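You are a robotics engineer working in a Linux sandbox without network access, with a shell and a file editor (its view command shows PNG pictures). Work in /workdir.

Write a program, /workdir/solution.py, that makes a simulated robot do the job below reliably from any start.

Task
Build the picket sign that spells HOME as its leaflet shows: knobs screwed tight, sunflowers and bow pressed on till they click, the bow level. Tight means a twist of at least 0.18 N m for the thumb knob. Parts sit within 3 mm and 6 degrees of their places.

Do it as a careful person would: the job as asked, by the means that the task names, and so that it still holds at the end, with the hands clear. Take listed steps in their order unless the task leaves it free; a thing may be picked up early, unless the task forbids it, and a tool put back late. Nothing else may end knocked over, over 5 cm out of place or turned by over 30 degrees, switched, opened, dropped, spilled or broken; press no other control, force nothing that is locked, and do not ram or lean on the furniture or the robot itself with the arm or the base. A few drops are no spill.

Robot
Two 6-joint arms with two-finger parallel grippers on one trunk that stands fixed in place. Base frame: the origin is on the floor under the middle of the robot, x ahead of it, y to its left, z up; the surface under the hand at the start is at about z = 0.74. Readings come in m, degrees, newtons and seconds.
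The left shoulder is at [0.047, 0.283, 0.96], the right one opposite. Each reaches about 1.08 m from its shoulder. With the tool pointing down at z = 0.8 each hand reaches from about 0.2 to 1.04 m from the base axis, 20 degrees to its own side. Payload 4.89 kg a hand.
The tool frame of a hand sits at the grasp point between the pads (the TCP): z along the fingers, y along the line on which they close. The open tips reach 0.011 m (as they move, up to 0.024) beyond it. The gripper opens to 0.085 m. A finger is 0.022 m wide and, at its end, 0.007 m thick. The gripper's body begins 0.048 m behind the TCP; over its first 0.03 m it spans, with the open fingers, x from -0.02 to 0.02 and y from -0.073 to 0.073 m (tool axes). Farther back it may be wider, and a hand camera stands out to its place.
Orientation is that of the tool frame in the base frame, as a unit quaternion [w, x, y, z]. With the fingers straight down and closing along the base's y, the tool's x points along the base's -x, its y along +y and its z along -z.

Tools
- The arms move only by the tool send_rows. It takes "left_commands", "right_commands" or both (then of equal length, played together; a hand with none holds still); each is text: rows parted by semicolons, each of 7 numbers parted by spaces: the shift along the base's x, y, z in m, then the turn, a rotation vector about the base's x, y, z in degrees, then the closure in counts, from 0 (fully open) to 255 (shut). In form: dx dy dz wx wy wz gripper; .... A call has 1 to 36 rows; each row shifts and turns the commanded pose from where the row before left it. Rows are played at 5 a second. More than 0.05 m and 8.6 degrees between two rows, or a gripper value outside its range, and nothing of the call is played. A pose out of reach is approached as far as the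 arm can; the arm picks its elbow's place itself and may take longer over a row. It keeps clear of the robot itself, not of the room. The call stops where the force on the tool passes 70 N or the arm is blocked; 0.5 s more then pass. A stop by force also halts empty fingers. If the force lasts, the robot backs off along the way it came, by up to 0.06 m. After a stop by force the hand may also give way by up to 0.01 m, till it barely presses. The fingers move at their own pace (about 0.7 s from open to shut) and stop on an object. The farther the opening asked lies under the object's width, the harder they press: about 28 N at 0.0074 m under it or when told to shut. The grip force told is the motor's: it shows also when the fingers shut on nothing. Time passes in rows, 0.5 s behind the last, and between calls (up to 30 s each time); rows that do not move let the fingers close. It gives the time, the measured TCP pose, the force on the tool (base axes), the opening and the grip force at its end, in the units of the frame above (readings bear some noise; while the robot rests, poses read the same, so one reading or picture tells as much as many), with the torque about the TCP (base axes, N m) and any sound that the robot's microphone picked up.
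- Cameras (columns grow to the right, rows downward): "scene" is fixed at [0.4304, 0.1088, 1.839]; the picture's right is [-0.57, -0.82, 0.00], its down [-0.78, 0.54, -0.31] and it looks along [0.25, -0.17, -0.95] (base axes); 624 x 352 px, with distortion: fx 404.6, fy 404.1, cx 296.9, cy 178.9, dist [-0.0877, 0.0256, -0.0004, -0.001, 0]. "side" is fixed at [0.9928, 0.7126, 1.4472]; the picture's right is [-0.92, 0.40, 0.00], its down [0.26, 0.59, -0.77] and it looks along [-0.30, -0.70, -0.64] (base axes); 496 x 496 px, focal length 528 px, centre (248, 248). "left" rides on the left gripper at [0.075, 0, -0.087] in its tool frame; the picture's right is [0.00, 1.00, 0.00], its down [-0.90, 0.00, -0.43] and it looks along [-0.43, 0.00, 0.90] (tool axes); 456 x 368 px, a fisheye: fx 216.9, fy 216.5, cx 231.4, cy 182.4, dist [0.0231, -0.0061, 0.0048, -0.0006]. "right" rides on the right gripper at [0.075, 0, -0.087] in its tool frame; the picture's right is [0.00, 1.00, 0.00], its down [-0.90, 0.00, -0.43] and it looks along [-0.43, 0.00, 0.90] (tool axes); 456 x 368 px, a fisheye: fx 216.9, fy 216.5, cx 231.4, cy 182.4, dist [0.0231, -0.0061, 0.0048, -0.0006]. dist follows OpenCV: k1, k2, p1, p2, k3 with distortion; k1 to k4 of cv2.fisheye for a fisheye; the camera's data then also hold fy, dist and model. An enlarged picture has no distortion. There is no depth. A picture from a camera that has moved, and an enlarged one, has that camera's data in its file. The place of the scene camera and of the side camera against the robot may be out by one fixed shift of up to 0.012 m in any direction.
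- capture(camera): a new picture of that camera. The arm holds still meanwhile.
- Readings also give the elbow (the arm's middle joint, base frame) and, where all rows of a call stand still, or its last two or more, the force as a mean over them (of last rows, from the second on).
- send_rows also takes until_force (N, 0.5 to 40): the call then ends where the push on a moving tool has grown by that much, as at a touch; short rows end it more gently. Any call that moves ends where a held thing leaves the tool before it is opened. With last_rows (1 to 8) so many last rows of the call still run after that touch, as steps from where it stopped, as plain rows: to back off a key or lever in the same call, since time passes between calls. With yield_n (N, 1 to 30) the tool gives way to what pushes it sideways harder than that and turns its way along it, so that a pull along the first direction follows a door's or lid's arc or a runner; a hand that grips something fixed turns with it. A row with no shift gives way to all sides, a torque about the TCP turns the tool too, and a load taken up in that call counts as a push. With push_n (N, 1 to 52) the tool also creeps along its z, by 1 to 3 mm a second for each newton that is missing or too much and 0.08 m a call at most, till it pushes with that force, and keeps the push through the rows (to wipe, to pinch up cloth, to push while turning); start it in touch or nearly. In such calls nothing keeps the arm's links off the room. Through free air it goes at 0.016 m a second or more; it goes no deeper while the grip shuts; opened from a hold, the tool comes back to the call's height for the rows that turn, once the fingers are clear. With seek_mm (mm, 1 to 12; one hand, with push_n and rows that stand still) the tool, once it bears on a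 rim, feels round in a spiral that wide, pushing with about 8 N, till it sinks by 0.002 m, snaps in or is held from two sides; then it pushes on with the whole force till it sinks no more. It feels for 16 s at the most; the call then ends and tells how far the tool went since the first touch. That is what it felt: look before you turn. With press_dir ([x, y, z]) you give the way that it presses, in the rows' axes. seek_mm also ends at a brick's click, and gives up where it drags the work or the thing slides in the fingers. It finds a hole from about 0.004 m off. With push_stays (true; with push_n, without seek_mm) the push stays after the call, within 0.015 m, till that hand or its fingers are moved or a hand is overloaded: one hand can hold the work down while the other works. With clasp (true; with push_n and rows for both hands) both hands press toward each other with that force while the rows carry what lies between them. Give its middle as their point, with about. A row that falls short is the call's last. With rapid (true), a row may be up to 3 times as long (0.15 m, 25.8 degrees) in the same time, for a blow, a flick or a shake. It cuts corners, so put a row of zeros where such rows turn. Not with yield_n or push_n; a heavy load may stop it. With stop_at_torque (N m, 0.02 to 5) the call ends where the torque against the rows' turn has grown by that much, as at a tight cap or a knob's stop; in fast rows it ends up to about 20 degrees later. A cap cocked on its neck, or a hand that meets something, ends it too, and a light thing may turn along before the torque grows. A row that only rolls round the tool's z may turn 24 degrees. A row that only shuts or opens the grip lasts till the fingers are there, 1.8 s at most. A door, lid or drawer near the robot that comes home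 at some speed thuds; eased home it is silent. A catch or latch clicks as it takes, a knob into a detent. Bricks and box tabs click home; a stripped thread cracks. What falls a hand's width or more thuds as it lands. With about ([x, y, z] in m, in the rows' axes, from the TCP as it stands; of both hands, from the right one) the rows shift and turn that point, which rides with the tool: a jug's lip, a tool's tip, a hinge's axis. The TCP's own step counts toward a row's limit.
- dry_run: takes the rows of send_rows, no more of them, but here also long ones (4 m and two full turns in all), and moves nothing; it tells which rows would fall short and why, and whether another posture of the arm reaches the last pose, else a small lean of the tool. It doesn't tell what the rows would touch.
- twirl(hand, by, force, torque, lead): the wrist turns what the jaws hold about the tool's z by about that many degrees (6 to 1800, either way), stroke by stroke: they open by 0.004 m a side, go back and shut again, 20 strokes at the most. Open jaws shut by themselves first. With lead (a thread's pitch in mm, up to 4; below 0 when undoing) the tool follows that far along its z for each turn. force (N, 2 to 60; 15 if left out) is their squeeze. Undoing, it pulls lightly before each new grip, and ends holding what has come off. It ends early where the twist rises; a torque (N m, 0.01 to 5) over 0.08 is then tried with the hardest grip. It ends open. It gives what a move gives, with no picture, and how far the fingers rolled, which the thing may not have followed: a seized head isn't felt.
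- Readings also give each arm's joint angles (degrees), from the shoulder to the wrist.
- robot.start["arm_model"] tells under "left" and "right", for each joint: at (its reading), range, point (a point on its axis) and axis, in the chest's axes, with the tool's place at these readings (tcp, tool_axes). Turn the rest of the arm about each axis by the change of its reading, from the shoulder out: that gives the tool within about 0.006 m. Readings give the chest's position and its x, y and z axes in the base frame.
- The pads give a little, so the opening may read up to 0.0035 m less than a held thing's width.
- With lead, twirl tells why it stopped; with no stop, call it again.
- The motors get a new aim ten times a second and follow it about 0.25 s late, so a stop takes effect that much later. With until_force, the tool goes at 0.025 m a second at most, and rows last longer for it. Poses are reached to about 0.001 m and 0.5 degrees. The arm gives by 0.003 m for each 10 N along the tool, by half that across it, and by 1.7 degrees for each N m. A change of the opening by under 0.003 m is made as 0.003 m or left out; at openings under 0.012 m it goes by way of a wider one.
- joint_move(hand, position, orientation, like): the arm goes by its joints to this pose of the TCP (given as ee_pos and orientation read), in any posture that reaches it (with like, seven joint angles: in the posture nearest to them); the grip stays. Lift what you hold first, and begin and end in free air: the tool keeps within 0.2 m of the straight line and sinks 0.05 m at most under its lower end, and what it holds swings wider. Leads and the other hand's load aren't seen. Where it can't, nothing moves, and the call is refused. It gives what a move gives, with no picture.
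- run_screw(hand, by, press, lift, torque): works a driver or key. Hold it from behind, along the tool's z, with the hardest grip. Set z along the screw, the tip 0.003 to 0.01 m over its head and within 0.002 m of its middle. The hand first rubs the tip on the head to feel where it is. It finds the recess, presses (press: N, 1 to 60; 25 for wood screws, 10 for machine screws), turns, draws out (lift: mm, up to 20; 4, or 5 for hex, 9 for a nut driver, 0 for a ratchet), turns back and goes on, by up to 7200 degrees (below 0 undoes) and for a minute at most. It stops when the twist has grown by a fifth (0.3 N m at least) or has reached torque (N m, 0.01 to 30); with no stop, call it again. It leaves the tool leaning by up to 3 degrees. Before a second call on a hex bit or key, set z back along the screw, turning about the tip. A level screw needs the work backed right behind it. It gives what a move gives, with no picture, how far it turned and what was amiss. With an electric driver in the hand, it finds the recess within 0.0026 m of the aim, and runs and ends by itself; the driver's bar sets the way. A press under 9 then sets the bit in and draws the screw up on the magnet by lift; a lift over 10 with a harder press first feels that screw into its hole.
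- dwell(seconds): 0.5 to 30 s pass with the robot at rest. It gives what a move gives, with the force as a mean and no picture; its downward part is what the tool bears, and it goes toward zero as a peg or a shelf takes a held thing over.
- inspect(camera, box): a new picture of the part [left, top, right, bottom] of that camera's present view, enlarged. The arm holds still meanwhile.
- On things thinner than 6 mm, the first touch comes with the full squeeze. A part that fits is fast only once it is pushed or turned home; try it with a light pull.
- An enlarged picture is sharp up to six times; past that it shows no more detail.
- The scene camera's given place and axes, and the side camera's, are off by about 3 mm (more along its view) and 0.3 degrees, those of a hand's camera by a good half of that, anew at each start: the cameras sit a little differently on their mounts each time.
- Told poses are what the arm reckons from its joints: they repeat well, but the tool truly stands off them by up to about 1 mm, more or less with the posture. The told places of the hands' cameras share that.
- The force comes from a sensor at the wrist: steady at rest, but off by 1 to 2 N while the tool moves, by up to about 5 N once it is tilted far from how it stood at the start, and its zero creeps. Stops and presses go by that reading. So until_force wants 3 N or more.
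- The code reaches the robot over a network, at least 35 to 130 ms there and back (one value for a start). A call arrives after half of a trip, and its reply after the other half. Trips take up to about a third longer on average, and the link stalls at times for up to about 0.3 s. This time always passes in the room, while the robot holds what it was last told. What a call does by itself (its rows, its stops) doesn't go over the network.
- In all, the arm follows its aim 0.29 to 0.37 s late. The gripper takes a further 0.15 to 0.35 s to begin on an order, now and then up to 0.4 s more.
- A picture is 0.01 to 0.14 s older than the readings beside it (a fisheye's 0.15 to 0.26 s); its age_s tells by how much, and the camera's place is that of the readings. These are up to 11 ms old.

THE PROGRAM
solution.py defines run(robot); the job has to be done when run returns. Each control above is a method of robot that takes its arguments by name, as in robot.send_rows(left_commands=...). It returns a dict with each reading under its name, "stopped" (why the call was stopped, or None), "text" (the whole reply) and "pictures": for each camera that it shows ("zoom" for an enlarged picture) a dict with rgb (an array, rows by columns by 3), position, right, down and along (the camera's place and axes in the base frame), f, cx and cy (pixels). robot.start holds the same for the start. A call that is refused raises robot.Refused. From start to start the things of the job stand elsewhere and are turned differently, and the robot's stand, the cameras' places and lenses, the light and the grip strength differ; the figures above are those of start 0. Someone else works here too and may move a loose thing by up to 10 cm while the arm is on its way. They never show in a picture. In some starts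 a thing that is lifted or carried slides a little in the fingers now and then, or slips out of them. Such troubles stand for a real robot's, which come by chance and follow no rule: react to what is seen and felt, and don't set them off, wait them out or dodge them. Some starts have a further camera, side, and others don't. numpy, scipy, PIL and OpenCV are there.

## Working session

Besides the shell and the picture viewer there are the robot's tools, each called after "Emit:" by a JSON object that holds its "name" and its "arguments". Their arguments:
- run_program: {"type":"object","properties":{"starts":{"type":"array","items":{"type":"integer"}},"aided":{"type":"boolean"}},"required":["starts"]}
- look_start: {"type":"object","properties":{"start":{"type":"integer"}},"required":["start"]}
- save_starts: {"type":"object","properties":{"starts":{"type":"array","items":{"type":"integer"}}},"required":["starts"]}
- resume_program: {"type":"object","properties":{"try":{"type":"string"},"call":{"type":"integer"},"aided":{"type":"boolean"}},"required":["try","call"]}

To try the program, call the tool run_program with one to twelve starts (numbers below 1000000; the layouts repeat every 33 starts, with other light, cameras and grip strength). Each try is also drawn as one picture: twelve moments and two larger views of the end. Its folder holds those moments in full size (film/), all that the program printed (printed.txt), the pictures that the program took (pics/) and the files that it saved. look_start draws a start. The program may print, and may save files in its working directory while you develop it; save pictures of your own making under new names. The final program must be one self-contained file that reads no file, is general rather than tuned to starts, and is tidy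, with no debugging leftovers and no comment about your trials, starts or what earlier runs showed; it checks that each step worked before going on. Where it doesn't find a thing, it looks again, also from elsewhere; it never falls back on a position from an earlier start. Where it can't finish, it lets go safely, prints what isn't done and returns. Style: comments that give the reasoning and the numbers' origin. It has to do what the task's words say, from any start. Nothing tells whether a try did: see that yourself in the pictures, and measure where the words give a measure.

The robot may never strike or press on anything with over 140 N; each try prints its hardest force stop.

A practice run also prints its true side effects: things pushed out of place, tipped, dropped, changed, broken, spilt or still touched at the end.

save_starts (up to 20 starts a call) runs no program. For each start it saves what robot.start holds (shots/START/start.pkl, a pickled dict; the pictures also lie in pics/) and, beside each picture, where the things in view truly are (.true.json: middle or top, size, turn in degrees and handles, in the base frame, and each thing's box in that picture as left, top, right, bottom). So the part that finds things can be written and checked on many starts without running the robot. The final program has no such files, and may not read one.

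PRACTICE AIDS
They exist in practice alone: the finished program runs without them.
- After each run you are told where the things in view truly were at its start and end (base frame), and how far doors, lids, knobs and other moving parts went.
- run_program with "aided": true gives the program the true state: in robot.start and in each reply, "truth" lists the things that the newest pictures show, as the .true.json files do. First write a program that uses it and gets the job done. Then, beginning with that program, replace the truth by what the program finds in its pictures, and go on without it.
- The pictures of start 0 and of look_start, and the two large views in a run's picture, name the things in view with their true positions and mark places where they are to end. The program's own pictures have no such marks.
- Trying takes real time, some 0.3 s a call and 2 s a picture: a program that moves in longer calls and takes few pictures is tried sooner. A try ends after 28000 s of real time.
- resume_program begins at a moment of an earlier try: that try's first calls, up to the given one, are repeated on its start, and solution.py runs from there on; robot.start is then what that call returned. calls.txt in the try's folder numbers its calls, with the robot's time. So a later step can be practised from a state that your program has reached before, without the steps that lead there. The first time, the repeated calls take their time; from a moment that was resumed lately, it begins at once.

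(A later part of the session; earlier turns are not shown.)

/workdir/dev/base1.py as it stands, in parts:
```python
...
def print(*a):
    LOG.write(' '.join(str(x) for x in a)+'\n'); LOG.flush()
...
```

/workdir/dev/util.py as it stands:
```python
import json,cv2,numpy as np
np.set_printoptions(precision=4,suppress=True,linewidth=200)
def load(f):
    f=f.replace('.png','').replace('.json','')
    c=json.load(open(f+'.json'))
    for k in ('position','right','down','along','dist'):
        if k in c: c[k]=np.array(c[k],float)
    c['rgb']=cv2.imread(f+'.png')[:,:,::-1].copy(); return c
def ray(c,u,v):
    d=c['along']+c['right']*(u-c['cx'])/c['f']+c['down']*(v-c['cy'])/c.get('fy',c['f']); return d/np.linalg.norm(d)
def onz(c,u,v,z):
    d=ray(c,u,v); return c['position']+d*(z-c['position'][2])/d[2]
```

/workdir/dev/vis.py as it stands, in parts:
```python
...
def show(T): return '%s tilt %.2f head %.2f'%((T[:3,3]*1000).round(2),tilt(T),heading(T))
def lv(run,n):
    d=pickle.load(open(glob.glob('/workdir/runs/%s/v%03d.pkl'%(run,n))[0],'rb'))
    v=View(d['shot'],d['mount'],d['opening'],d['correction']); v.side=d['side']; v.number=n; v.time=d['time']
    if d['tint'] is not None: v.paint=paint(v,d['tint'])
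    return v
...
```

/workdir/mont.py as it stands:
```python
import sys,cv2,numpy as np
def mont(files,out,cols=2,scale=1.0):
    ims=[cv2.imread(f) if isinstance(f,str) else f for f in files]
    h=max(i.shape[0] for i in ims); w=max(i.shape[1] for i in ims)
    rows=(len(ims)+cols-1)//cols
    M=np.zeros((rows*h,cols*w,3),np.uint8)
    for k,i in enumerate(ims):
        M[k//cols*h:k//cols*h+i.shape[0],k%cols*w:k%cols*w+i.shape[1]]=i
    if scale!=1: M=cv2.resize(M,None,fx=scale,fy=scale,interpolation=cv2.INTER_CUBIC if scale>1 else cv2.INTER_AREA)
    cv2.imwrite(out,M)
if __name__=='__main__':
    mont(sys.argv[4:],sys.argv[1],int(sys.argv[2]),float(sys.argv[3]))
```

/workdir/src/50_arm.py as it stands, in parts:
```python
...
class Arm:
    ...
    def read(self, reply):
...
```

```bash
cd /workdir && cat src/70_job.py; cat dev/vis.py
```

```text
# ---------------------------------------------------------------- the job

def leaflet_steps():
    """The leaflet's order: each part's name and its place (mm) on the back."""
    outer, inner = COLUMNS[::3], COLUMNS[1:3]
    return (
        [(colour + ' picket', (0, y, 0)) for colour, y in zip(['white', 'green'] * 2, COLUMNS)]
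        + [('rail', (x, 0, PLANK)) for x in ROWS[::-1]]
        + [('knob', (x, y, 2 * PLANK)) for y in outer for x in ROWS[::-1]]
        + [('sunflower', (x, y, 2 * PLANK)) for y in inner for x in ROWS[::-1]]
        + [(name, (0, y, PLANK)) for name, y in zip(['H', 'wreath', 'M', 'E'], COLUMNS)]
        + [('bow', (POST_X, COLUMNS[1], PLANK + POST_SHOULDER))])


GIVE = 0.3 * MM  # how far the arm gives along the tool for each newton
SQUEEZE = 0.0  # the opening that asks for the full grip


class Job(Scene):

    def place_of(self, spot):
        return self.back.pose @ frame(np.array(spot) * MM)

    # ---- planning

    def picks(self, part, steepest):
        """All ways to take a part where it lies, as (cost, arm, grasp), cheapest first."""
        grip = GRIPS[part.kind]
        if part.model.period == ROUND:  # turn its frame so that spin 0 closes along a level line
            slope = part.pose[:3, 2] * [1, 1, 0] if tilt(part.pose) > 1 else np.array([1.0, 0, 0])
            level = unit(np.cross(UP, slope))
            part.pose = frame(part.pose[:3, 3], np.c_[np.cross(level, part.pose[:3, 2]), level,
                                                      part.pose[:3, 2]])
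        found = []
        for spin, pitch, offset in itertools.product(grip.widths, range(-steepest, steepest + 1, 5),
                                                     grip.offsets):
            grasp = Grasp(grip, spin, pitch, offset)
            tool = part.pose @ grasp.tool
            if lean_of(tool) > 40 or abs(tool[2, 1]) > 0.35:
                continue
            for arm in self.arms:
                if self.may_go(arm, tool):
                    cost = (grasp.cost + lean_of(tool) / 12 + (arm is not self.arm_for(part))
                            + abs(lean_and_spin(tool[:3, :3])[1]) / 400
                            + 3 * part.failed.count((spin, offset)))
                    found.append((cost, arm, grasp))
        return sorted(found, key=lambda pick: pick[0])

    def may_go(self, arm, tool):
        """Whether an arm can work at this pose and just above it, clear of the parked one."""
        other = self.arms[arm is self.arms[0]]
        return (arm.reaches(tool) and arm.reaches(shifted(tool, 0.035 * UP))
                and arm.sense * (tool[1, 3] - self.berth(other)[1, 3]) > 0.18)

    def crowding(self, tool, opening, bodies):
        """A cost for how near the hand comes to things; infinite where it would hit them."""
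        points = hand_at(tool, opening)
        board = [(prism(self.room.board / MM, TABLE_Z / MM - 9, BOARD_Z / MM), np.eye(4))]
        ground = min(points[:, 2].min() - TABLE_Z, clearance(points, board))
        gap = min(clearance(points, bodies), clearance(points, self.room.leaflet) - 0.008)
        if ground < 0 or gap < -3 * MM:
            return np.inf
        return (max(0.0, 1.5 - ground / MM) + max(0.0, 4 - gap / MM)) / 1.5

    def plan(self, part, goals, steepest):
        """The cheapest way to carry a part to one of the goal poses, or None."""
        best, others = None, self.others(part)
        for cost, arm, grasp in self.picks(part, steepest):
            if best and cost >= best.cost:
                break
            tool = part.pose @ grasp.tool
            spin = lean_and_spin(tool[:3, :3])[1]
            ends = [(abs(wrap(lean_and_spin((goal @ grasp.tool)[:3, :3])[1] - spin)) / 400, index)
                    for index, goal in enumerate(goals) if self.may_go(arm, goal @ grasp.tool)]
            if not ends:
                continue
            # Wide jaws forgive more; narrow ones fit between neighbours.
            crowded, opening = min(
                (self.crowding(tool, opening, others) + extra, opening) for extra, opening in
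                ((0, grasp.width + 0.016), (1, grasp.width + 0.008)))
            for turning, index in sorted(ends):
                if best and cost + crowded + turning >= best.cost:
                    break
                total = cost + crowded + turning + self.crowding(
                    goals[index] @ grasp.tool, grasp.width + 0.004, others)
                if total < (best.cost if best else np.inf):
                    best = Carry(arm, grasp, opening, goals[index], total)
        return best

    def free_spots(self, part, target):
        """Flat places to put a part down: bare table, or the two lanes of the board beside the
        back, which carry no support sticks. The nearest to the target come first."""
        others, spots = self.others(part), []
        for x, y in itertools.product(np.arange(-0.13, 0.3, 0.03), np.arange(-0.57, 0.58, 0.03)):
            lane = 0.18 < abs(y) < 0.25
            pose = frame(np.r_[carry(self.back.pose, [x, y, 0])[:2], BOARD_Z if lane else TABLE_Z],
                         self.back.pose[:3, :3])
            low, high = part.model.corners.min(0) - 0.012, part.model.corners.max(0) + 0.012
            area = carry(pose, list(itertools.product(np.linspace(low[0], high[0], 12),
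                                                      np.linspace(low[1], high[1], 12), [0.012])))
            on_board = within(self.room.board, area)
            if ((on_board.all() and np.ptp(area[:, 1]) < 0.09 if lane else not on_board.any())
                    and within(self.room.table, area, 0.02).all()
                    and clearance(area, others + self.room.leaflet) > 0.008):
                spots.append(pose)
        return sorted(spots, key=lambda pose: np.linalg.norm((pose - target)[:2, 3]))

    def plan_restaging(self, part, target):
        """A way to lay a part flat somewhere from where it can be mounted, or None."""
        lying = part.pose
        for spot in self.free_spots(part, target):
            part.pose = spot
            onward = self.plan(part, alike(target, part.model), GRIPS[part.kind].pitch)
            part.pose = lying
            if onward and onward.cost < 4:
                turns = alike(spot, KNOB) if part.model.radius < 0.06 else alike(spot, BARE_PLAQUE)
                plan = self.plan(part, turns, 35)
                if plan:
                    return plan
        return None

    # ---- taking and putting down

    def touch_down(self, arm, way, steps, force=5):
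        """Move by the steps (mm) along a direction till something pushes back; short steps stop
        more gently. Tells whether something did."""
        return bool(arm.play([np.r_[way * step * MM, 0, 0, 0] for step in steps], until_force=force))

    def refit(self, part, views):
        """Improve a located part's pose with a further picture; False if it has been moved."""
        if not self.shows(views[-1], part):
            return False
        lean = 0.2 if tilt(part.pose) < 1 else 2
        part.pose = fit_pose(part.model, part.pose, views, CLOSE, (2, 2, 2, lean, lean, 2),
                             self.others(part)).pose
        note('    refit', show(part.pose))  #DEV
        return True

    def take(self, part, plan, views):
        """Close the jaws on a part and lift it; tells whether it is held."""
        arm, grasp = plan.arm, plan.grasp
        if arm is not self.arm_for(part):  # each arm errs in its own way, so it looks for itself
            views = self.locate(part, arm)
            if views is None:
                return False
        arm.aim_jaws(plan.opening)
        tool = part.pose @ grasp.tool
        self.travel(arm, self.standoff(arm, shifted(tool, -0.045 * tool[:3, 2]), 0.005))
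        views = views + [arm.picture(part.surround(0.008))]
        if not self.refit(part, views):
            return False
        tool = part.pose @ grasp.tool
        arm.settle(shifted(tool, -0.027 * tool[:3, 2]))
        blocked = self.touch_down(arm, tool[:3, 2], [4] * 5 + [2, 2, 1, 1, 1])
        short = (tool - arm.pose)[:3, 3] @ tool[:3, 2]
        if blocked and short > 2.5 * MM:
            note('    blocked', short)  #DEV
            part.failed.append((grasp.spin, grasp.offset))
            arm.slide(-0.04 * tool[:3, 2])
            return False
        arm.settle(shifted(tool, -tool[:3, 2] * (short + MM if blocked else 0)))
        views.append(arm.picture(part.surround(0.006)))
        if not self.refit(part, views):
            arm.slide(-0.04 * tool[:3, 2])
            return False
        aside = (part.pose @ grasp.tool - arm.pose)[:3, 3]
        arm.settle(shifted(arm.pose, aside - tool[:3, 2] * (aside @ tool[:3, 2])))
        arm.jaws(SQUEEZE)
        note('    gripped', arm.opening, 'hold', show(inverse(arm.pose) @ part.pose))  #DEV
        if not -4.5 * MM < arm.opening - grasp.width < 2 * MM:
            part.failed.append((grasp.spin, grasp.offset))
            arm.jaws(plan.opening)
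            arm.slide(-0.04 * tool[:3, 2])
            return False
        hold = inverse(arm.pose) @ part.pose
        # The pads centre the part between them.
        self.held = part, shifted(hold, [0, -carry(hold, [0, 0, GRIPS[part.kind].middle * MM])[1], 0])
        arm.slide(0.03 * UP, 0.015)
        return True

    def let_go(self, arm, width):
        """Take the load off, open just enough and draw the fingers out."""
        part, hold = self.held
        part.pose, self.held = arm.pose @ hold, None
        arm.slide(UP * GIVE * max(0.0, arm.force[2] - 1), rest=1)
        arm.jaws(width + 0.004)
        arm.slide(-0.03 * arm.pose[:3, 2], 0.01)

    def look_at_held(self, arm, view):
        """Measure how the held part sits in the jaws."""
        part, hold = self.held
        part.pose = view.tool @ hold
        fit = fit_pose(part.model, part.pose, [view], CLOSE, (1.5, 0.5, 1, 0.5, 1.5, 3),
                       axes=view.tool[:3, :3])
        new = inverse(view.tool) @ fit.pose
        note('    in hand', view.number, 'shift', (new - hold)[:3, 3] * 1000, 'turn', rotvec(new[:3, :3] @ hold[:3, :3].T), 'share %.2f' % fit.share, 'w', arm.opening)  #DEV
        self.held = part, new
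        return fit

    def host_of(self, part, spot):
        """What a part goes onto, as a part and the model by which to see it."""
        if part.kind == 'plaque':
            return next(p for p in self.mounted if p.spot == (0, spot[1], 0))
        if part.kind == 'bow':
            return next(p for p in self.mounted if p.name == 'wreath')
        return self.back

    def mount(self, part, plan, spot):
        """Carry the held part over its place, sight both in one picture, and put it on."""
        arm, grip, host = plan.arm, GRIPS[part.kind], self.host_of(part, spot)
        seat = inverse(self.back.pose @ frame(np.array(host.spot) * MM)) @ plan.goal
        tool = host.pose @ seat @ inverse(self.held[1])
        long = part.model.radius > 0.1
        aside = tool[:3, 1] * np.sign(tool[:3, 1] @ (arm.base - tool[:3, 3])) * (0.055 if long else 0)
        self.travel(arm, self.standoff(arm, shifted(tool, aside + UP * (grip.entry + 0.045)), 0.005))
        part.pose = arm.pose @ self.held[1]
        bottom = part.model.corners * [0.8, 0.8, 0]
        view = arm.picture(np.vstack([part.surround(0.004), carry(host.pose @ seat, bottom)]))
        self.look_at_held(arm, view)
        part.pose = view.tool @ self.held[1]
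        fit = fit_pose(host.model, host.pose, [view], (4, 3, 2, 1.4, 1, 1), (4, 4, 0.3, 0.05, 0.05, 0.7),
                       self.others(host))
        note('    host', (fit.pose - host.pose)[:3, 3] * 1000, 'turn %.2f' % (heading(fit.pose) - heading(host.pose)), 'share %.2f' % fit.share, fit.count)  #DEV
        self.shift_sign(fit.pose @ inverse(host.pose))
        tool = host.pose @ seat @ inverse(self.held[1])
        arm.move(shifted(tool, UP * (grip.entry + 0.012)), rest=0)
        arm.settle(shifted(tool, UP * (grip.entry + 0.003)))
        fast = max(0, round((grip.entry / MM - 7) / 3))
        self.touch_down(arm, -UP, [1] * 8 + [3] * fast + [1] * 8)
        note('    down: height %.1f' % ((arm.pose - tool)[2, 3] * 1000), 'off', (arm.pose - tool)[:2, 3] * 1000, 'force', arm.force, bool(arm.reply['stopped']))  #DEV
        if part.kind == 'knob':
            for _ in range(3):
                arm.read(self.robot.twirl(hand=arm.side, by=1800, force=15, torque=0.25, lead=1.0))
                note('    twirl: height %.1f' % ((arm.pose - tool)[2, 3] * 1000), 'off', (arm.pose - tool)[:2, 3] * 1000, 'force', arm.force, {k: v for k, v in arm.reply.items() if not k.startswith(('left', 'right', 'chest', 'text', 'pictures'))})  #DEV
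                if (arm.pose - tool)[2, 3] < 1.5 * MM: break
            self.held = None
            arm.aim_jaws(0.04)
            arm.slide(0.03 * UP, 0.01)
        else:
            if part.kind in ('sunflower', 'bow') or (arm.pose - tool)[2, 3] > 1.5 * MM:
                for _ in range(8):
                    arm.slide(-UP * 1.5 * MM, rest=2)
                    note('    press: height %.1f' % ((arm.pose - tool)[2, 3] * 1000), 'force', arm.force, {k: v for k, v in arm.reply.items() if not k.startswith(('left', 'right', 'chest', 'text', 'pictures'))})  #DEV
                    if arm.force[2] > 28: break
            self.let_go(arm, plan.grasp.width)
        part.pose, part.spot = host.pose @ seat, spot
        self.loose.remove(part)
        self.mounted.append(part)
        arm.aim_jaws(FULL_OPENING)
        arm.move(self.standoff(arm, shifted(tool, UP * 0.09)))
        view = arm.picture(part.surround(0.01))
        fit = fit_pose(part.model, part.pose, [view], WIDE[3:], (3, 3, 0.3, 0.1, 0.1, 3), self.others(part))
        note('    check', view.number, (fit.pose - part.pose)[:3, 3] * 1000, 'turn %.2f' % wrap(heading(fit.pose) - heading(part.pose)), 'share %.2f' % fit.share)  #DEV
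        return True

    def shift_sign(self, motion):
        for part in [self.back] + self.mounted:
            part.pose = motion @ part.pose

    def put_down(self, plan):
        arm = plan.arm
        tool = plan.goal @ inverse(self.held[1])
        self.travel(arm, shifted(tool, UP * 0.03))
        self.look_at_held(arm, arm.picture(carry(arm.pose @ self.held[1], self.held[0].model.corners)))
        tool = plan.goal @ inverse(self.held[1])
        arm.move(shifted(tool, UP * 0.008), rest=0)
        self.touch_down(arm, -UP, [1] * 14, 4)
        self.let_go(arm, plan.grasp.width + 0.006)

    def next_part(self, name, target):
        """The loose part to use: of those that may be the one named, the nearest to its place."""
        fitting = [part for part in self.loose if part.name == name]
        unread = [part for part in self.loose if part.name == 'plaque' and name in (*LETTERS, 'wreath')]
        side = np.sign(carry(inverse(self.back.pose), target[:3, 3])[1].round(3))
        return min(fitting or unread, default=None, key=lambda part: (
            np.linalg.norm(part.middle - target[:3, 3]) - 3 * side * np.clip(
                part.middle[1] - self.back.pose[1, 3], -0.1, 0.1)))

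    def do_step(self, name, spot):
        for _ in range(8):
            target = self.place_of(spot)
            part = self.next_part(name, target)
            if part is None:
                self.survey()
                continue
            views = self.locate(part)
            if views is None or part.name != name:
                continue
            plan = self.plan(part, alike(target, part.model), GRIPS[part.kind].pitch)
            direct = plan is not None and plan.cost < 9
            if not direct:
                plan = self.plan_restaging(part, target)
            if plan is None:
                raise Unfinished(f'there is no safe way to take the {name}')
            note('  plan', 'direct' if direct else 'restage', plan.arm.side, 'spin', plan.grasp.spin, 'pitch', plan.grasp.pitch, 'offset', plan.grasp.offset, 'open %.0f' % (plan.opening * 1000), 'cost %.1f' % plan.cost, 'goal', show(plan.goal))  #DEV
            if not self.take(part, plan, views):
                continue
            if not direct:
                self.put_down(plan)
            elif self.mount(part, plan, spot):
                return
        raise Unfinished(f"the {name} didn't go on")

    def build(self):
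        for arm in self.arms:
            self.park(arm)
        self.survey()
        for arm in self.arms[::-1]:
            self.calibrate(arm)
        for name, spot in leaflet_steps():
            note('STEP', name, spot, 't', self.arms[0].reply['time_s'], self.arms[1].reply['time_s'])  #DEV
            self.do_step(name, spot)


def run(robot):
    job = Job(robot)
    try:
        job.build()
    except Unfinished as reason:
        print('Not finished:', reason)
    for arm in job.arms:
        job.park(arm)
import glob,json,sys,time
exec(''.join(open(f).read() for f in sorted(glob.glob('/workdir/src/[1-4]*.py'))))
np.set_printoptions(precision=3,suppress=True,linewidth=200)
sys.path.insert(0,'/workdir/dev'); sys.path.insert(0,'/workdir')
from util import load
from mont import mont
import pickle
def mount_of(start,side):
    c=start['pictures'][side]; m=start['arm_model'][side]
    T=frame(start[side+'_ee_pos'],Rotation.from_matrix(np.array(m['tool_axes']).T).as_matrix())
    A=Rotation.from_matrix(np.array([c['right'],c['down'],c['along']]).T).as_matrix()
    return inverse(T)@frame(c['position'],A)
def draw(view,model,pose,others=(),s=2,reach=1.0,grip=False):
    im=cv2.resize(view.rgb.astype(np.uint8)[:,:,::-1],None,fx=s,fy=s,interpolation=cv2.INTER_CUBIC).copy()
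    for L in model.layers:
        p,n=contour(view,L,pose,others)
        if len(p)<4: continue
        o,w=find_edges(view,L,p,n,reach*MM)
        for u,oo,ww in zip(view.project(p),o,w):
            cv2.circle(im,tuple(np.round(((u+.5)*s-.5)*16).astype(int).tolist()),12,(0,255,0) if ww>.3 and abs(oo)<.4*MM*reach else (0,0,255),-1,cv2.LINE_AA,4)
    if grip:
        for so,T in view.gripper:
            w=carry(T,so.corners)
            if (view.local(w)[:,2]>0.005).all(): cv2.polylines(im,[cv2.convexHull(((view.project(w)+.5)*s).astype(np.int32))],True,(255,255,0),1)
    return im
def rect(view,pose,z,hx,hy,res=0.1,grid=5):
    xs=np.arange(hx,-hx,-res); ys=np.arange(hy,-hy,-res)
    P=np.stack(np.broadcast_arrays(xs[:,None],ys[None,:],z),-1)*MM
    im=view.colours(view.project(carry(pose,P))).astype(np.uint8)[:,:,::-1].copy()
    if grid:
        for x in range(-200,201,grid):
            for y in range(-200,201,grid):
                cv2.circle(im,(int(round((hy-y)/res)),int(round((hx-x)/res))),2 if x==0 or y==0 else 1,(255,0,255),-1)
    return im
def show(T): return '%s tilt %.2f head %.2f'%((T[:3,3]*1000).round(2),tilt(T),heading(T))
def lv(run,n):
    d=pickle.load(open(glob.glob('/workdir/runs/%s/v%03d.pkl'%(run,n))[0],'rb'))
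    v=View(d['shot'],d['mount'],d['opening'],d['correction']); v.side=d['side']; v.number=n; v.time=d['time']
    if d['tint'] is not None: v.paint=paint(v,d['tint'])
    return v
def truth(start):
    for cam in ('scene','side'):
        f='/workdir/shots/%d/pics/000_%s.true.json'%(start%33,cam)
        try: yield from json.load(open(f))['things']; return
        except FileNotFoundError: pass
COL={'table':(200,130,60),'board':(110,170,210),'white':(255,255,255),'green':(120,220,120),'leaf':(0,120,0),'brown':(30,50,110),'black':(30,30,30),'yellow':(0,220,255),'red':(0,0,255)}
def planpic(plan):
    im=np.full(plan.seen.shape+(3,),(128,0,128),np.uint8); im[plan.seen]=(128,128,128)
    for k,c in COL.items(): im[plan.masks[k]]=c
    return im
```

```bash
cd /workdir && ls runs runs/009_start10 | head -40; cat runs/009_start10/log.txt | grep -vE "shows|flat |stock|refind|letters" | cut -c1-200 | head -120; cat mont.py; ls dev
```

```text
runs:
002_start0
003_start0
004_start0
005_start6
005_start8
006_start0
007_start1
007_start11
007_start14
007_start18
007_start4
007_start5
007_start6
007_start7
008_start1
008_start4
008_start6
008_start8
009_start10

runs/009_start10:
calls.txt
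film
film.png
full.txt
log.txt
pics
printed.txt
solution.py
v000.pkl
v001.pkl
v002.pkl
v003.pkl
v004.pkl
v005.pkl
v006.pkl
v007.pkl
v008.pkl
v009.pkl
calibrated right [-1.542  0.778  2.843] [-0.034 -0.024 -0.01 ] [685.5 -14.5 761.1] tilt 0.1 head 0.22 [-0.092  0.025] [0.46, 0.47, 0.62, 0.43, 0.55, 0.69]
calibrated left [-1.247 -1.583  0.407] [ 0.073 -0.014  0.004] [688.4 -14.8 761. ] tilt 0.0 head 0.05 [-0.087 -0.014] [0.39, 0.51, 0.64, 0.61, 0.56, 0.62]
STEP white picket (0, 99.0, 0) t 86.5 61.4
  located white picket [636.4 370.2 756.1] tilt 0.0 head 0.03 share 0.69 views 18
  plan direct left spin 0 pitch 0 offset 0 open 68 cost 0.7 goal [688.3  84.2 761. ] tilt 0.0 head 0.05
    refit [636.4 370.2 756.1] tilt 0.1 head 0.03
    refit [636.4 370.2 756.1] tilt 0.1 head 0.04
    gripped 0.0521 hold [ 0.1  0.1 23. ] tilt 179.8 head -179.92
    in hand 23 shift [-0.184 -0.199 -0.203] turn [-0.036 -0.253 -0.087] share 0.84 w 0.0521
    host [-0.244  0.373  0.126] turn -0.12 share 0.44 102
    down: height 1.2 off [ 0.071 -0.144] force [-0.3  0.1 -0.3] True
    check 24 [0.02  0.239 0.76 ] turn 0.15 share 0.89
STEP green picket (0, 33.0, 0) t 133.9 61.4
  located green picket [636.2 285.1 756.2] tilt 0.1 head 0.01 share 0.67 views 25
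  plan direct left spin 0 pitch 0 offset 0 open 68 cost 1.7 goal [688.2  18.6 761.1] tilt 0.0 head -0.07
    refit [636.2 285.2 756.1] tilt 0.1 head 0.04
    refit [636.3 285.2 756. ] tilt 0.1 head 0.04
    gripped 0.0521 hold [-0.7 -0.  23.1] tilt 179.6 head -179.59
    in hand 30 shift [-0.513 -0.177 -0.32 ] turn [-0.016 -0.169 -0.012] share 0.82 w 0.0521
    host [ 0.232 -0.223 -0.043] turn 0.02 share 0.47 126
    down: height 1.1 off [-0.108  0.024] force [-0.4  0.6 -0.5] True
    check 31 [-0.117  0.098  0.559] turn 0.26 share 0.91
STEP white picket (0, -33.0, 0) t 186.1 61.4
  located white picket [ 634.1 -314.7  755.8] tilt 0.1 head 0.22 share 0.69 views 32
  plan direct right spin 0 pitch 0 offset 0 open 68 cost 1.7 goal [688.4 -47.7 761.1] tilt 0.0 head -0.06
    refit [ 634.  -314.7  755.9] tilt 0.0 head 0.23
    refit [ 634.1 -314.7  755.9] tilt 0.0 head 0.24
    gripped 0.0521 hold [ 0.5 -0.  22.9] tilt 179.7 head 179.99
    in hand 37 shift [-0.21   0.14  -0.042] turn [-0.062 -0.067  0.044] share 0.86 w 0.0521
    host [-2.852  0.083 -0.11 ] turn 0.24 share 0.56 76
    down: height 1.0 off [0.111 0.023] force [ 0.3 -0.6  1.8] True
    check 38 [-0.208 -0.058  0.629] turn 0.20 share 0.90
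STEP green picket (0, -99.0, 0) t 190.6 249.5
  located green picket [ 683.  -394.6  754.8] tilt 3.0 head 178.50 share 0.69 views 39
  plan direct right spin 180 pitch 0 offset 0 open 68 cost 2.4 goal [ 685.9 -113.6  761. ] tilt 0.0 head 0.18
    refit [ 683.  -394.6  754.6] tilt 3.0 head 178.52
    refit [ 683.1 -394.7  754.6] tilt 3.1 head 178.54
    gripped 0.0521 hold [ 0.4 -0.1 23. ] tilt 179.8 head -0.14
    in hand 44 shift [-0.16   0.082  0.051] turn [-0.004 -0.34  -0.033] share 0.89 w 0.0521
    host [-0.434 -0.398 -0.06 ] turn 0.11 share 0.55 55
    down: height 26.8 off [0.165 0.627] force [ 1.  -0.1  1.1] True
    press: height 26.8 force [ 1.12 -0.22  3.63] {'stopped': None, 'time_s': 301.5}
    press: height 26.8 force [ 0.1  -0.53  7.93] {'stopped': None, 'time_s': 302.8}
    press: height 26.8 force [-0.5  -0.71 10.26] {'stopped': None, 'time_s': 304.1}
    press: height 26.7 force [-1.6  -1.13 14.36] {'stopped': None, 'time_s': 305.4}
    press: height 26.7 force [-2.13 -1.3  16.57] {'stopped': None, 'time_s': 306.8}
    press: height 26.6 force [-3.45 -1.74 20.58] {'stopped': None, 'time_s': 308.1}
    press: height 26.6 force [-2.41 -0.01 22.12] {'stopped': None, 'time_s': 309.4}
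    press: height 26.1 force [-3.39 -0.34 24.72] {'stopped': None, 'time_s': 310.7}
    check 45 [ 0.935 -3.495 -0.045] turn 0.24 share 0.24
STEP rail (62.0, 0, 9.0) t 190.6 317.0
  located rail [851.6 -14.7 756. ] tilt 0.1 head 0.07 share 0.63 views 46
  plan direct left spin 270 pitch 0 offset 0 open 42 cost 1.2 goal [747.1 -14.6 769.9] tilt 0.0 head 0.29
    refit [851.6 -14.7 756.2] tilt 0.1 head 0.07
    refit [851.6 -14.7 756.1] tilt 0.1 head 0.07
    gripped 0.026 hold [-0.7  0.1 25.8] tilt 179.8 head 90.26
    in hand 51 shift [-1.375 -0.166 -0.56 ] turn [ 0.01   0.373 -0.015] share 0.74 w 0.026
    host [ 3.267  0.145 -0.011] turn -0.22 share 0.66 84
    down: height 19.9 off [-0.19  -0.454] force [-0.1  0.5  1. ] True
    press: height 19.4 force [0.19 0.35 2.02] {'stopped': None, 'time_s': 373.5}
    press: height 19.2 force [-2.14 -0.45  3.56] {'stopped': None, 'time_s': 374.8}
    press: height 17.8 force [-2.8  -0.36  5.48] {'stopped': None, 'time_s': 376.1}
    press: height 14.1 force [-0.48 -3.62  0.62] {'stopped': None, 'time_s': 377.4}
    press: height 12.3 force [-1.28 -2.8   1.79] {'stopped': None, 'time_s': 378.8}
    press: height 11.6 force [-0.96 -2.85  1.68] {'stopped': None, 'time_s': 380.1}
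    press: height 10.9 force [-1.52 -3.37  3.27] {'stopped': None, 'time_s': 381.4}
    press: height 10.0 force [-2.1  -3.31  4.53] {'stopped': None, 'time_s': 382.8}
    check 52 [ 0.627 -0.873  0.132] turn 0.27 share 0.75
STEP rail (-62.0, 0, 9.0) t 389.5 323.0
  located rail [548.8 -14.7 755.9] tilt 0.1 head 0.08 share 0.41 views 53
  plan direct left spin 270 pitch 0 offset 0 open 42 cost 1.2 goal [626.4 -14.9 769.9] tilt 0.0 head 0.07
    refit [548.6 -14.8 756.1] tilt 0.1 head 0.03
    refit [548.6 -14.8 756.2] tilt 0.1 head 0.03
    gripped 0.026 hold [-0.4 -0.1 26.5] tilt 179.6 head 90.37
    in hand 58 shift [-1.445 -0.13  -0.561] turn [ 0.008  0.467 -0.352] share 0.77 w 0.026
    host [-0.08   0.335 -0.074] turn 0.05 share 0.62 80
    down: height 18.8 off [0.398 0.092] force [ 0.  -0.5 -0.3] True
    press: height 18.8 force [-0.33 -0.22  1.89] {'stopped': None, 'time_s': 442.4}
    press: height 18.8 force [-1.25  0.54  6.28] {'stopped': None, 'time_s': 443.7}
    press: height 18.6 force [-1.8   0.47  8.43] {'stopped': None, 'time_s': 445.0}
    press: height 18.5 force [-2.44  0.66 10.66] {'stopped': None, 'time_s': 446.3}
    press: height 18.4 force [-1.17 -0.69 14.27] {'stopped': None, 'time_s': 447.6}
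    press: height 9.0 force [-1.27 -2.18  1.81] {'stopped': None, 'time_s': 448.9}
    press: height 8.9 force [-1.39 -2.85  0.7 ] {'stopped': None, 'time_s': 450.2}
    press: height 6.5 force [-1.85 -2.74  0.71] {'stopped': None, 'time_s': 451.5}
    check 59 [0.736 1.214 0.295] turn -0.15 share 0.68
STEP knob (62.0, 99.0, 18.0) t 457.8 323.0
  located knob [626.5 195.1 748.4] tilt 0.0 head 0.28 share 0.75 views 60
  plan direct left spin 0 pitch 0 offset 0 open 43 cost 0.0 goal [750.1  84.7 778.8] tilt 0.0 head 0.12
    refit [626.6 195.2 748.5] tilt 0.1 head 0.22
    refit [626.6 195.1 748.4] tilt 0.1 head 0.44
    gripped 0.0273 hold [-0.3 -0.9 28. ] tilt 179.6 head -179.86
    in hand 65 shift [ 0.25  -0.262 -1.277] turn [-0.116 -1.349  0.475] share 0.99 w 0.0273
    host [0. 0. 0.] turn 0.00 share 0.00 0
    down: height 8.3 off [ 0.423 -0.504] force [-0.6 -0.9 -0.4] True
    twirl: height 5.4 off [-1.777 -0.604] force [-0.18 -0.52 -0.7 ] {'stopped': None, 'time_s': 574.2, 'fingers rolled': 1070.0, 'strokes': 7}
    twirl: height 3.0 off [-1.177 -0.404] force [ 0.05 -0.2  -0.39] {'stopped': None, 'time_s': 636.9, 'fingers rolled': 900.0, 'strokes': 6}
    twirl: height 1.6 off [-0.977 -0.304] force [ 0.14 -0.24 -0.47] {'stopped': 'the twist at the wrist rose to the torque asked for', 'time_s': 671.6, 'fingers rolled': 181.0, 'strokes': 4}
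    check 66 [0.657 0.194 0.382] turn 0.75 share 0.80
STEP knob (-62.0, 99.0, 18.0) t 674.4 323.0
  located knob [550.5 154.1 748.7] tilt 0.0 head 2.35 share 0.73 views 67
  plan direct left spin 0 pitch 0 offset 0 open 43 cost 0.0 goal [626.1  84.4 778.8] tilt 0.0 head 0.12
    refit [550.4 154.  748.8] tilt 0.0 head 0.58
    refit [550.4 154.  748.7] tilt 0.1 head 0.87
    gripped 0.0267 hold [ 0.1  0.3 27.5] tilt 179.8 head 179.93
    in hand 72 shift [-0.149 -0.32  -1.502] turn [ 0.052 -1.393 -0.158] share 0.99 w 0.0267
    host [0. 0. 0.] turn 0.00 share 0.00 0
    down: height 7.9 off [-0.947  0.258] force [-0.5 -0.3 -0.7] True
    twirl: height 4.9 off [-2.047  0.558] force [-0.09 -0.33 -0.72] {'stopped': None, 'time_s': 783.9, 'fingers rolled': 1070.0, 'strokes': 7}
    twirl: height 2.3 off [-1.747  0.658] force [ 0.21 -0.16 -0.22] {'stopped': None, 'time_s': 848.0, 'fingers rolled': 900.0, 'strokes': 6}
    twirl: height 1.0 off [-2.147  0.558] force [-0.15 -0.55 -0.44] {'stopped': 'the twist at the wrist rose to the torque asked for', 'time_s': 883.2, 'fingers rolled': 202.0, 'strokes': 4}
    check 73 [-0.552  1.097  0.422] turn -0.62 share 0.80
STEP knob (62.0, -99.0, 18.0) t 886.5 323.0
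  located knob [ 623.7 -224.8  748.8] tilt 0.1 head -2.21 share 0.76 views 74
  plan direct right spin 0 pitch 0 offset 0 open 43 cost 0.0 goal [ 750.5 -113.3  778.9] tilt 0.0 head 0.12
    refit [ 623.8 -224.7  749.1] tilt 0.1 head -0.25
    refit [ 623.7 -224.7  749.2] tilt 0.2 head -0.29
    gripped 0.0267 hold [ 0.  -0.2 27.8] tilt 179.7 head 179.95
    in hand 79 shift [ 0.238  0.04  -0.379] turn [ 0.009 -0.983 -0.185] share 1.00 w 0.0267
    host [0. 0. 0.] turn 0.00 share 0.00 0
import sys,cv2,numpy as np
def mont(files,out,cols=2,scale=1.0):
    ims=[cv2.imread(f) if isinstance(f,str) else f for f in files]
    h=max(i.shape[0] for i in ims); w=max(i.shape[1] for i in ims)
    rows=(len(ims)+cols-1)//cols
    M=np.zeros((rows*h,cols*w,3),np.uint8)
    for k,i in enumerate(ims):
        M[k//cols*h:k//cols*h+i.shape[0],k%cols*w:k%cols*w+i.shape[1]]=i
    if scale!=1: M=cv2.resize(M,None,fx=scale,fy=scale,interpolation=cv2.INTER_CUBIC if scale>1 else cv2.INTER_AREA)
    cv2.imwrite(out,M)
if __name__=='__main__':
    mont(sys.argv[4:],sys.argv[1],int(sys.argv[2]),float(sys.argv[3]))
C0.pkl
base0.py
base1.py
t1.py
t2.py
t3.py
t4.py
t5.py
t6.py
t7.py
util.py
vis.py
x_look.py
x_survey.py
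```

View /workdir/start0/pics/000_side.png

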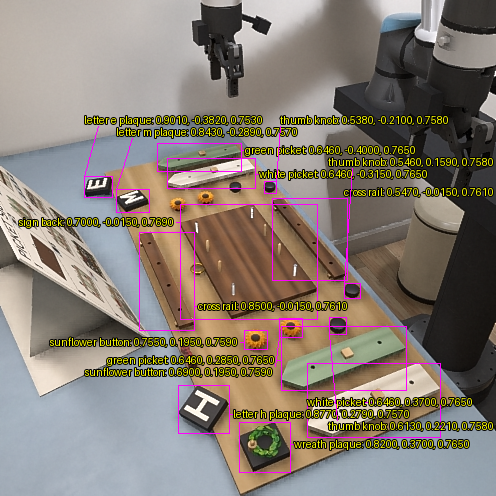

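```bash
cd /workdir && cat > dev/t8.py <<'EOF'
exec(open('/workdir/dev/vis.py').read())
ims=[]
for n in (23,44,51,65,97,132):
    v=lv('009_start10',n); print(n,v.rgb.shape,v.focal,v.side,show(v.tool))
    ims.append(v.rgb.astype(np.uint8)[:,:,::-1].copy())
mont(ims,'m.png',3,1.0)
EOF
python3 dev/t8.py; cat runs/009_start10/log.txt | grep -vE "shows|flat |stock|refind|letters|refit" | cut -c1-160 | sed -n '95,220p' | grep -v "press:"
```

```text
23 (456, 456, 3) [228.8 228.8] left [688.8  139.04 857.09] tilt 179.93 head -179.94
44 (456, 456, 3) [242.8 242.8] right [ 684.58 -169.12  856.55] tilt 179.35 head -0.15
51 (456, 456, 3) [209.6 209.6] left [693.31 -12.85 860.31] tilt 179.81 head 90.27
65 (456, 456, 3) [1116.9 1116.9] left [750.17  84.12 862.  ] tilt 179.83 head -179.46
97 (456, 456, 3) [981. 981.] left [750.02  19.42 863.89] tilt 179.73 head -179.95
132 (456, 456, 3) [801.3 801.3] left [692.    23.42 846.94] tilt 179.68 head 0.08
    twirl: height 1.0 off [-2.147  0.558] force [-0.15 -0.55 -0.44] {'stopped': 'the twist at the wrist rose to the torque asked for', 'time_s': 883.2, 'fingers
    check 73 [-0.552  1.097  0.422] turn -0.62 share 0.80
STEP knob (62.0, -99.0, 18.0) t 886.5 323.0
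  located knob [ 623.7 -224.8  748.8] tilt 0.1 head -2.21 share 0.76 views 74
  plan direct right spin 0 pitch 0 offset 0 open 43 cost 0.0 goal [ 750.5 -113.3  778.9] tilt 0.0 head 0.12
    gripped 0.0267 hold [ 0.  -0.2 27.8] tilt 179.7 head 179.95
    in hand 79 shift [ 0.238  0.04  -0.379] turn [ 0.009 -0.983 -0.185] share 1.00 w 0.0267
    host [0. 0. 0.] turn 0.00 share 0.00 0
    down: height 10.3 off [ 0.027 -0.06 ] force [-0.2 -0.1  1.6] True
    twirl: height 11.5 off [ 4.427 -6.36 ] force [ 0.84 -0.95  1.01] {'stopped': 'the grip shut on nothing', 'time_s': 952.1, 'fingers rolled': 140.0, 'strokes'
    twirl: height 11.0 off [-2.573 -6.86 ] force [0.15 0.33 0.89] {'stopped': 'the grip shut on nothing', 'time_s': 973.4, 'fingers rolled': 180.0, 'strokes': 2
    twirl: height 11.0 off [-2.573 -6.86 ] force [0.12 0.34 0.91] {'stopped': 'the jaws are shut, and hold nothing', 'time_s': 975.6, 'fingers rolled': 0.0, 'st
    check 80 [-0.964 -0.793 -0.005] turn 0.04 share 0.11
STEP knob (-62.0, -99.0, 18.0) t 890.5 979.2
  located knob [ 575.9 -254.6  748.9] tilt 0.1 head -1.69 share 0.73 views 81
  plan direct right spin 0 pitch 0 offset 0 open 43 cost 0.0 goal [ 626.5 -113.6  778.9] tilt 0.0 head 0.12
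    gripped 0.0267 hold [ 0.2 -0.3 27.4] tilt 179.9 head -179.97
    in hand 86 shift [ 0.137  0.02  -0.878] turn [-0.081 -0.965  0.533] share 0.96 w 0.0267
    host [0. 0. 0.] turn 0.00 share 0.00 0
    down: height 10.5 off [0.485 0.266] force [0.3 0.4 1.3] True
    twirl: height 10.7 off [ 2.985 -3.634] force [0.4  0.42 1.18] {'stopped': 'the grip shut on nothing', 'time_s': 1032.3, 'fingers rolled': 140.0, 'strokes': 
    twirl: height 10.7 off [ 2.985 -3.534] force [0.38 0.45 1.2 ] {'stopped': 'the jaws are shut, and hold nothing', 'time_s': 1034.5, 'fingers rolled': 0.0, 's
    twirl: height 10.7 off [ 2.985 -3.534] force [0.38 0.47 1.16] {'stopped': 'the jaws are shut, and hold nothing', 'time_s': 1036.7, 'fingers rolled': 0.0, 's
    check 87 [1.731 3.171 0.015] turn 0.01 share 0.06
STEP sunflower (62.0, 33.0, 18.0) t 890.5 1040.2
  located sunflower [756.7 195.2 748. ] tilt 0.0 head 5.36 share 0.41 views 88
  plan direct left spin 0 pitch 0 offset 0 open 53 cost 0.0 goal [750.2  18.7 778.9] tilt 0.0 head 0.12
  located sunflower [801.6 164.4 748.6] tilt 0.0 head 7.48 share 0.40 views 92
  plan direct left spin 0 pitch 0 offset 0 open 53 cost 0.0 goal [750.2  18.7 778.9] tilt 0.0 head 0.12
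    gripped 0.0363 hold [-0.1  0.5 29.5] tilt 179.9 head -179.92
    in hand 97 shift [-0.121 -0.238 -1.524] turn [-0.044 -3.536 -0.68 ] share 0.45 w 0.0363
    host [0. 0. 0.] turn 0.00 share 0.00 0
    down: height 11.0 off [-0.094  0.93 ] force [-0.8 -0.4  0.3] True
    check 98 [-1.415 -0.475 -0.003] turn -0.17 share 0.12
STEP sunflower (-62.0, 33.0, 18.0) t 1120.4 1044.0
  located sunflower [691.7 195.2 748.1] tilt 0.0 head 5.04 share 0.41 views 99
  plan direct left spin 0 pitch 0 offset 0 open 53 cost 0.0 goal [626.2  18.4 778.8] tilt 0.0 head 0.12
    gripped 0.0369 hold [ 0.3  0.6 30.1] tilt 179.8 head 179.65
    in hand 104 shift [-0.114 -0.178 -1.978] turn [-0.044 -4.308  0.286] share 0.47 w 0.0369
    host [0. 0. 0.] turn 0.00 share 0.00 0
    down: height 10.6 off [ 0.685 -0.428] force [ 0.  -0.4 -0.3] True
    check 105 [-1.264 -0.963 -0.005] turn 0.01 share 0.11
STEP sunflower (62.0, -33.0, 18.0) t 1182.4 1044.0
  located sunflower [ 753.8 -224.6  748.5] tilt 0.0 head 4.75 share 0.40 views 106
  plan direct right spin 0 pitch 0 offset 0 open 53 cost 0.0 goal [750.4 -47.3 778.9] tilt 0.0 head 0.12
    gripped 0.0369 hold [-0.6  0.5 30.2] tilt 179.9 head 179.74
    in hand 111 shift [-0.539  0.039 -0.926] turn [ 0.021 -2.884  0.685] share 0.47 w 0.0369
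    host [0. 0. 0.] turn 0.00 share 0.00 0
    down: height 10.4 off [-0.32   0.268] force [ 0.3 -0.1  1.3] True
    check 112 [-3.792  0.433 -0.019] turn -0.06 share 0.12
STEP sunflower (-62.0, -33.0, 18.0) t 1186.7 1253.2
  located sunflower [ 689.  -224.5  748.5] tilt 0.0 head -10.02 share 0.42 views 113
  plan direct right spin 0 pitch 0 offset 0 open 53 cost 0.0 goal [626.4 -47.6 778.9] tilt 0.0 head 0.12
    gripped 0.0369 hold [ 0.7 -0.1 29.9] tilt 179.4 head 179.80
    in hand 118 shift [ 0.066  0.001 -0.792] turn [ 0.02  -3.018  0.258] share 0.48 w 0.0369
    host [0. 0. 0.] turn 0.00 share 0.00 0
    down: height 10.7 off [ 0.006 -0.199] force [0.6 0.3 2. ] True
    check 119 [-1.608  0.402 -0.009] turn -0.14 share 0.06
STEP H (0, 99.0, 9.0) t 1186.7 1311.9
  located H [821.5 285.4 748.2] tilt 0.2 head -0.01 share 0.87 views 120
  plan direct left spin 0 pitch 0 offset 0 open 66 cost 0.0 goal [688.1  84.5 769.8] tilt 0.0 head 0.12
    gripped 0.0499 hold [ 0.2 -0.1 26.1] tilt 179.7 head -179.76
    in hand 125 shift [-0.579 -0.231 -0.141] turn [-0.108  0.354 -0.634] share 0.94 w 0.0499
    host [-0.007  4.024  0.061] turn -0.02 share 0.92 12
    down: height 1.8 off [-0.722 -0.014] force [ 0.1 -0.5  0.4] True
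    check 126 [-0.291  0.142  0.015] turn -0.22 share 0.91
STEP wreath (0, 33.0, 9.0) t 1379.0 1316.0
      wreath [-0.566 -0.541  0.039 -0.336]
  located wreath [803.6 369.3 748.1] tilt 0.2 head -170.98 share 0.86 views 127
  plan direct left spin 180 pitch 0 offset 0 open 66 cost 3.1 goal [688.2  22.5 769.9] tilt 0.0 head 0.10
    gripped 0.0499 hold [-0.1  0.1 25.5] tilt 179.8 head -0.31
    in hand 132 shift [-0.667 -0.292  0.479] turn [ 0.25  -0.303  0.214] share 0.80 w 0.0499
    host [ 0.    -0.06   0.047] turn 0.04 share 0.95 10
    down: height 9.2 off [-0.09  -0.055] force [ 0.2 -0.2  0.8] True
    check 133 [1.697 0.741 0.084] turn -2.34 share 0.40
STEP M (0, -33.0, 9.0) t 1444.5 1316.0
  located E [ 848.  -282.5  748.1] tilt 0.0 head 179.59 share 0.80 views 134
  located M [ 949.3 -298.7  739.4] tilt 0.3 head -38.64 share 0.83 views 137
```

View /workdir/m.png

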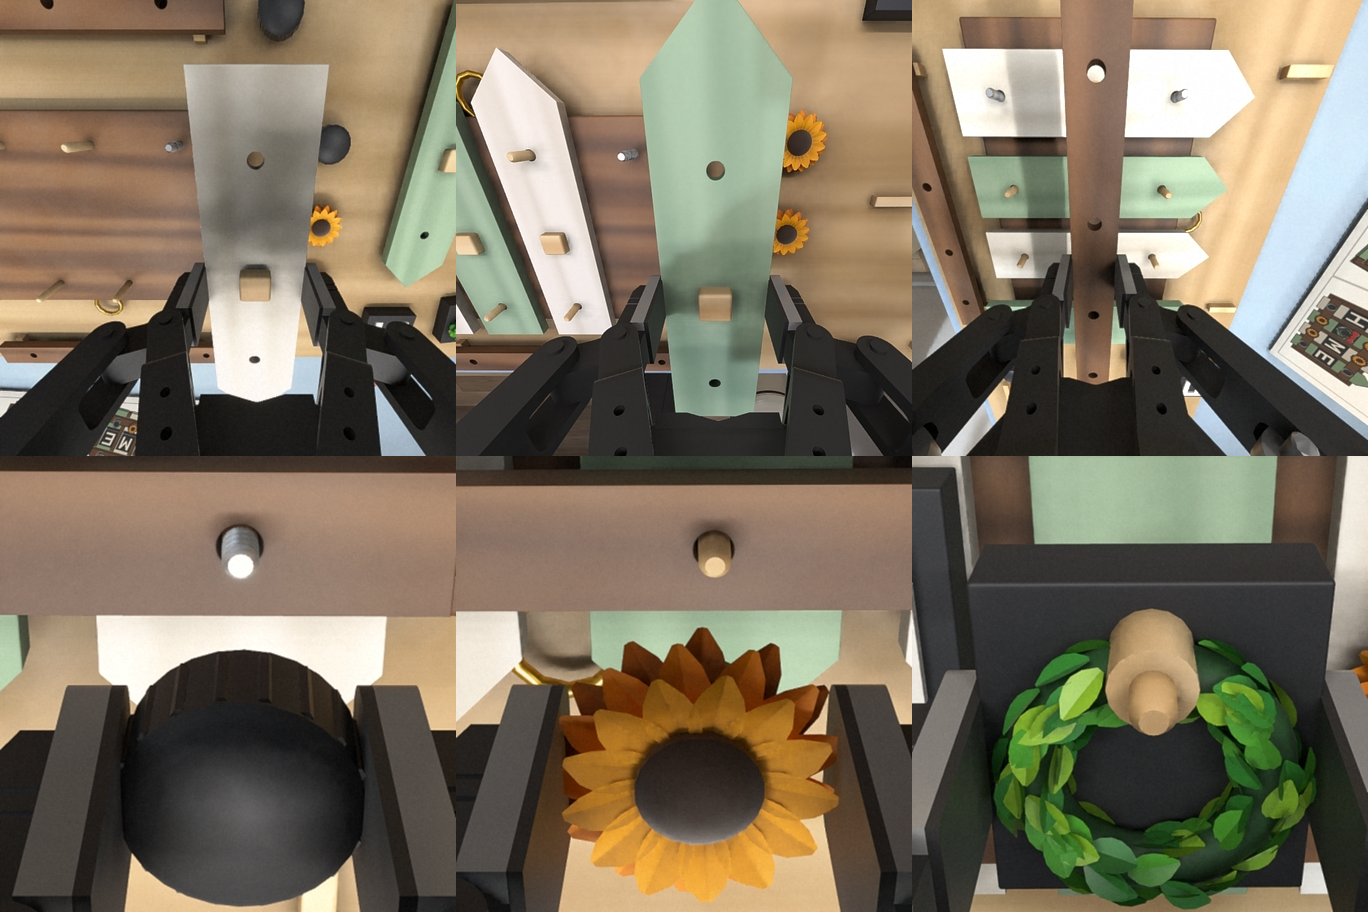

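```bash
cd /workdir && python3 - <<'EOF'
import json
d=json.load(open('shots/10/pics/000_scene.true.json'))
print(d.keys())
for t in d['things']: print({k:v for k,v in t.items() if k!='box'})
EOF
cat runs/009_start10/printed.txt | cut -c1-300 | head -60; ls runs/009_start10 | grep -v pkl
```

```text
dict_keys(['time_s', 'things'])
{'name': 'sign back', 'centre': [0.7, -0.015, 0.769], 'size': [0.29, 0.197, 0.04], 'yaw': -90.0, 'tilt': 0, 'foot_top_z': [0.749, 0.789]}
{'name': 'white picket', 'centre': [0.646, 0.37, 0.765], 'size': [0.052, 0.213, 0.016], 'yaw': -90.0, 'tilt': 0, 'foot_top_z': [0.757, 0.773]}
{'name': 'green picket', 'centre': [0.646, 0.285, 0.765], 'size': [0.052, 0.213, 0.016], 'yaw': -90.0, 'tilt': 0, 'foot_top_z': [0.757, 0.773]}
{'name': 'white picket', 'centre': [0.646, -0.315, 0.765], 'size': [0.052, 0.213, 0.016], 'yaw': -90.0, 'tilt': 0, 'foot_top_z': [0.757, 0.773]}
{'name': 'green picket', 'centre': [0.672, -0.395, 0.763], 'size': [0.052, 0.213, 0.016], 'yaw': 88.0, 'tilt': 3, 'foot_top_z': [0.749, 0.777]}
{'name': 'cross rail', 'centre': [0.547, -0.015, 0.761], 'size': [0.27, 0.026, 0.009], 'yaw': -90.0, 'tilt': 0, 'foot_top_z': [0.757, 0.766]}
{'name': 'cross rail', 'centre': [0.85, -0.015, 0.761], 'size': [0.27, 0.026, 0.009], 'yaw': -90.0, 'tilt': 0, 'foot_top_z': [0.757, 0.766]}
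{'name': 'letter h plaque', 'centre': [0.82, 0.285, 0.757], 'size': [0.05, 0.056, 0.016], 'yaw': -90.0, 'tilt': 0, 'foot_top_z': [0.749, 0.765]}
{'name': 'wreath plaque', 'centre': [0.802, 0.369, 0.765], 'size': [0.05, 0.056, 0.032], 'yaw': 99.0, 'tilt': 0, 'foot_top_z': [0.749, 0.781]}
{'name': 'letter m plaque', 'centre': [0.951, -0.299, 0.748], 'size': [0.05, 0.056, 0.016], 'yaw': -129.0, 'tilt': 0, 'foot_top_z': [0.74, 0.756]}
{'name': 'letter e plaque', 'centre': [0.849, -0.283, 0.757], 'size': [0.05, 0.056, 0.016], 'yaw': 89.0, 'tilt': 0, 'foot_top_z': [0.749, 0.765]}
{'name': 'thumb knob', 'centre': [0.549, 0.154, 0.758], 'size': [0.027, 0.027, 0.018], 'yaw': -103.0, 'tilt': 0, 'foot_top_z': [0.749, 0.767]}
{'name': 'sunflower button', 'centre': [0.69, 0.195, 0.759], 'size': [0.037, 0.037, 0.021], 'yaw': -90.0, 'tilt': 0, 'foot_top_z': [0.749, 0.77]}
{'name': 'thumb knob', 'centre': [0.625, 0.195, 0.758], 'size': [0.027, 0.027, 0.018], 'yaw': -90.0, 'tilt': 0, 'foot_top_z': [0.749, 0.767]}
{'name': 'sunflower button', 'centre': [0.755, 0.195, 0.759], 'size': [0.037, 0.037, 0.021], 'yaw': -90.0, 'tilt': 0, 'foot_top_z': [0.749, 0.77]}
{'name': 'thumb knob', 'centre': [0.577, -0.255, 0.758], 'size': [0.027, 0.027, 0.018], 'yaw': -17.0, 'tilt': 0, 'foot_top_z': [0.749, 0.767]}
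calls.txt
film
film.png
full.txt
log.txt
pics
printed.txt
solution.py
```

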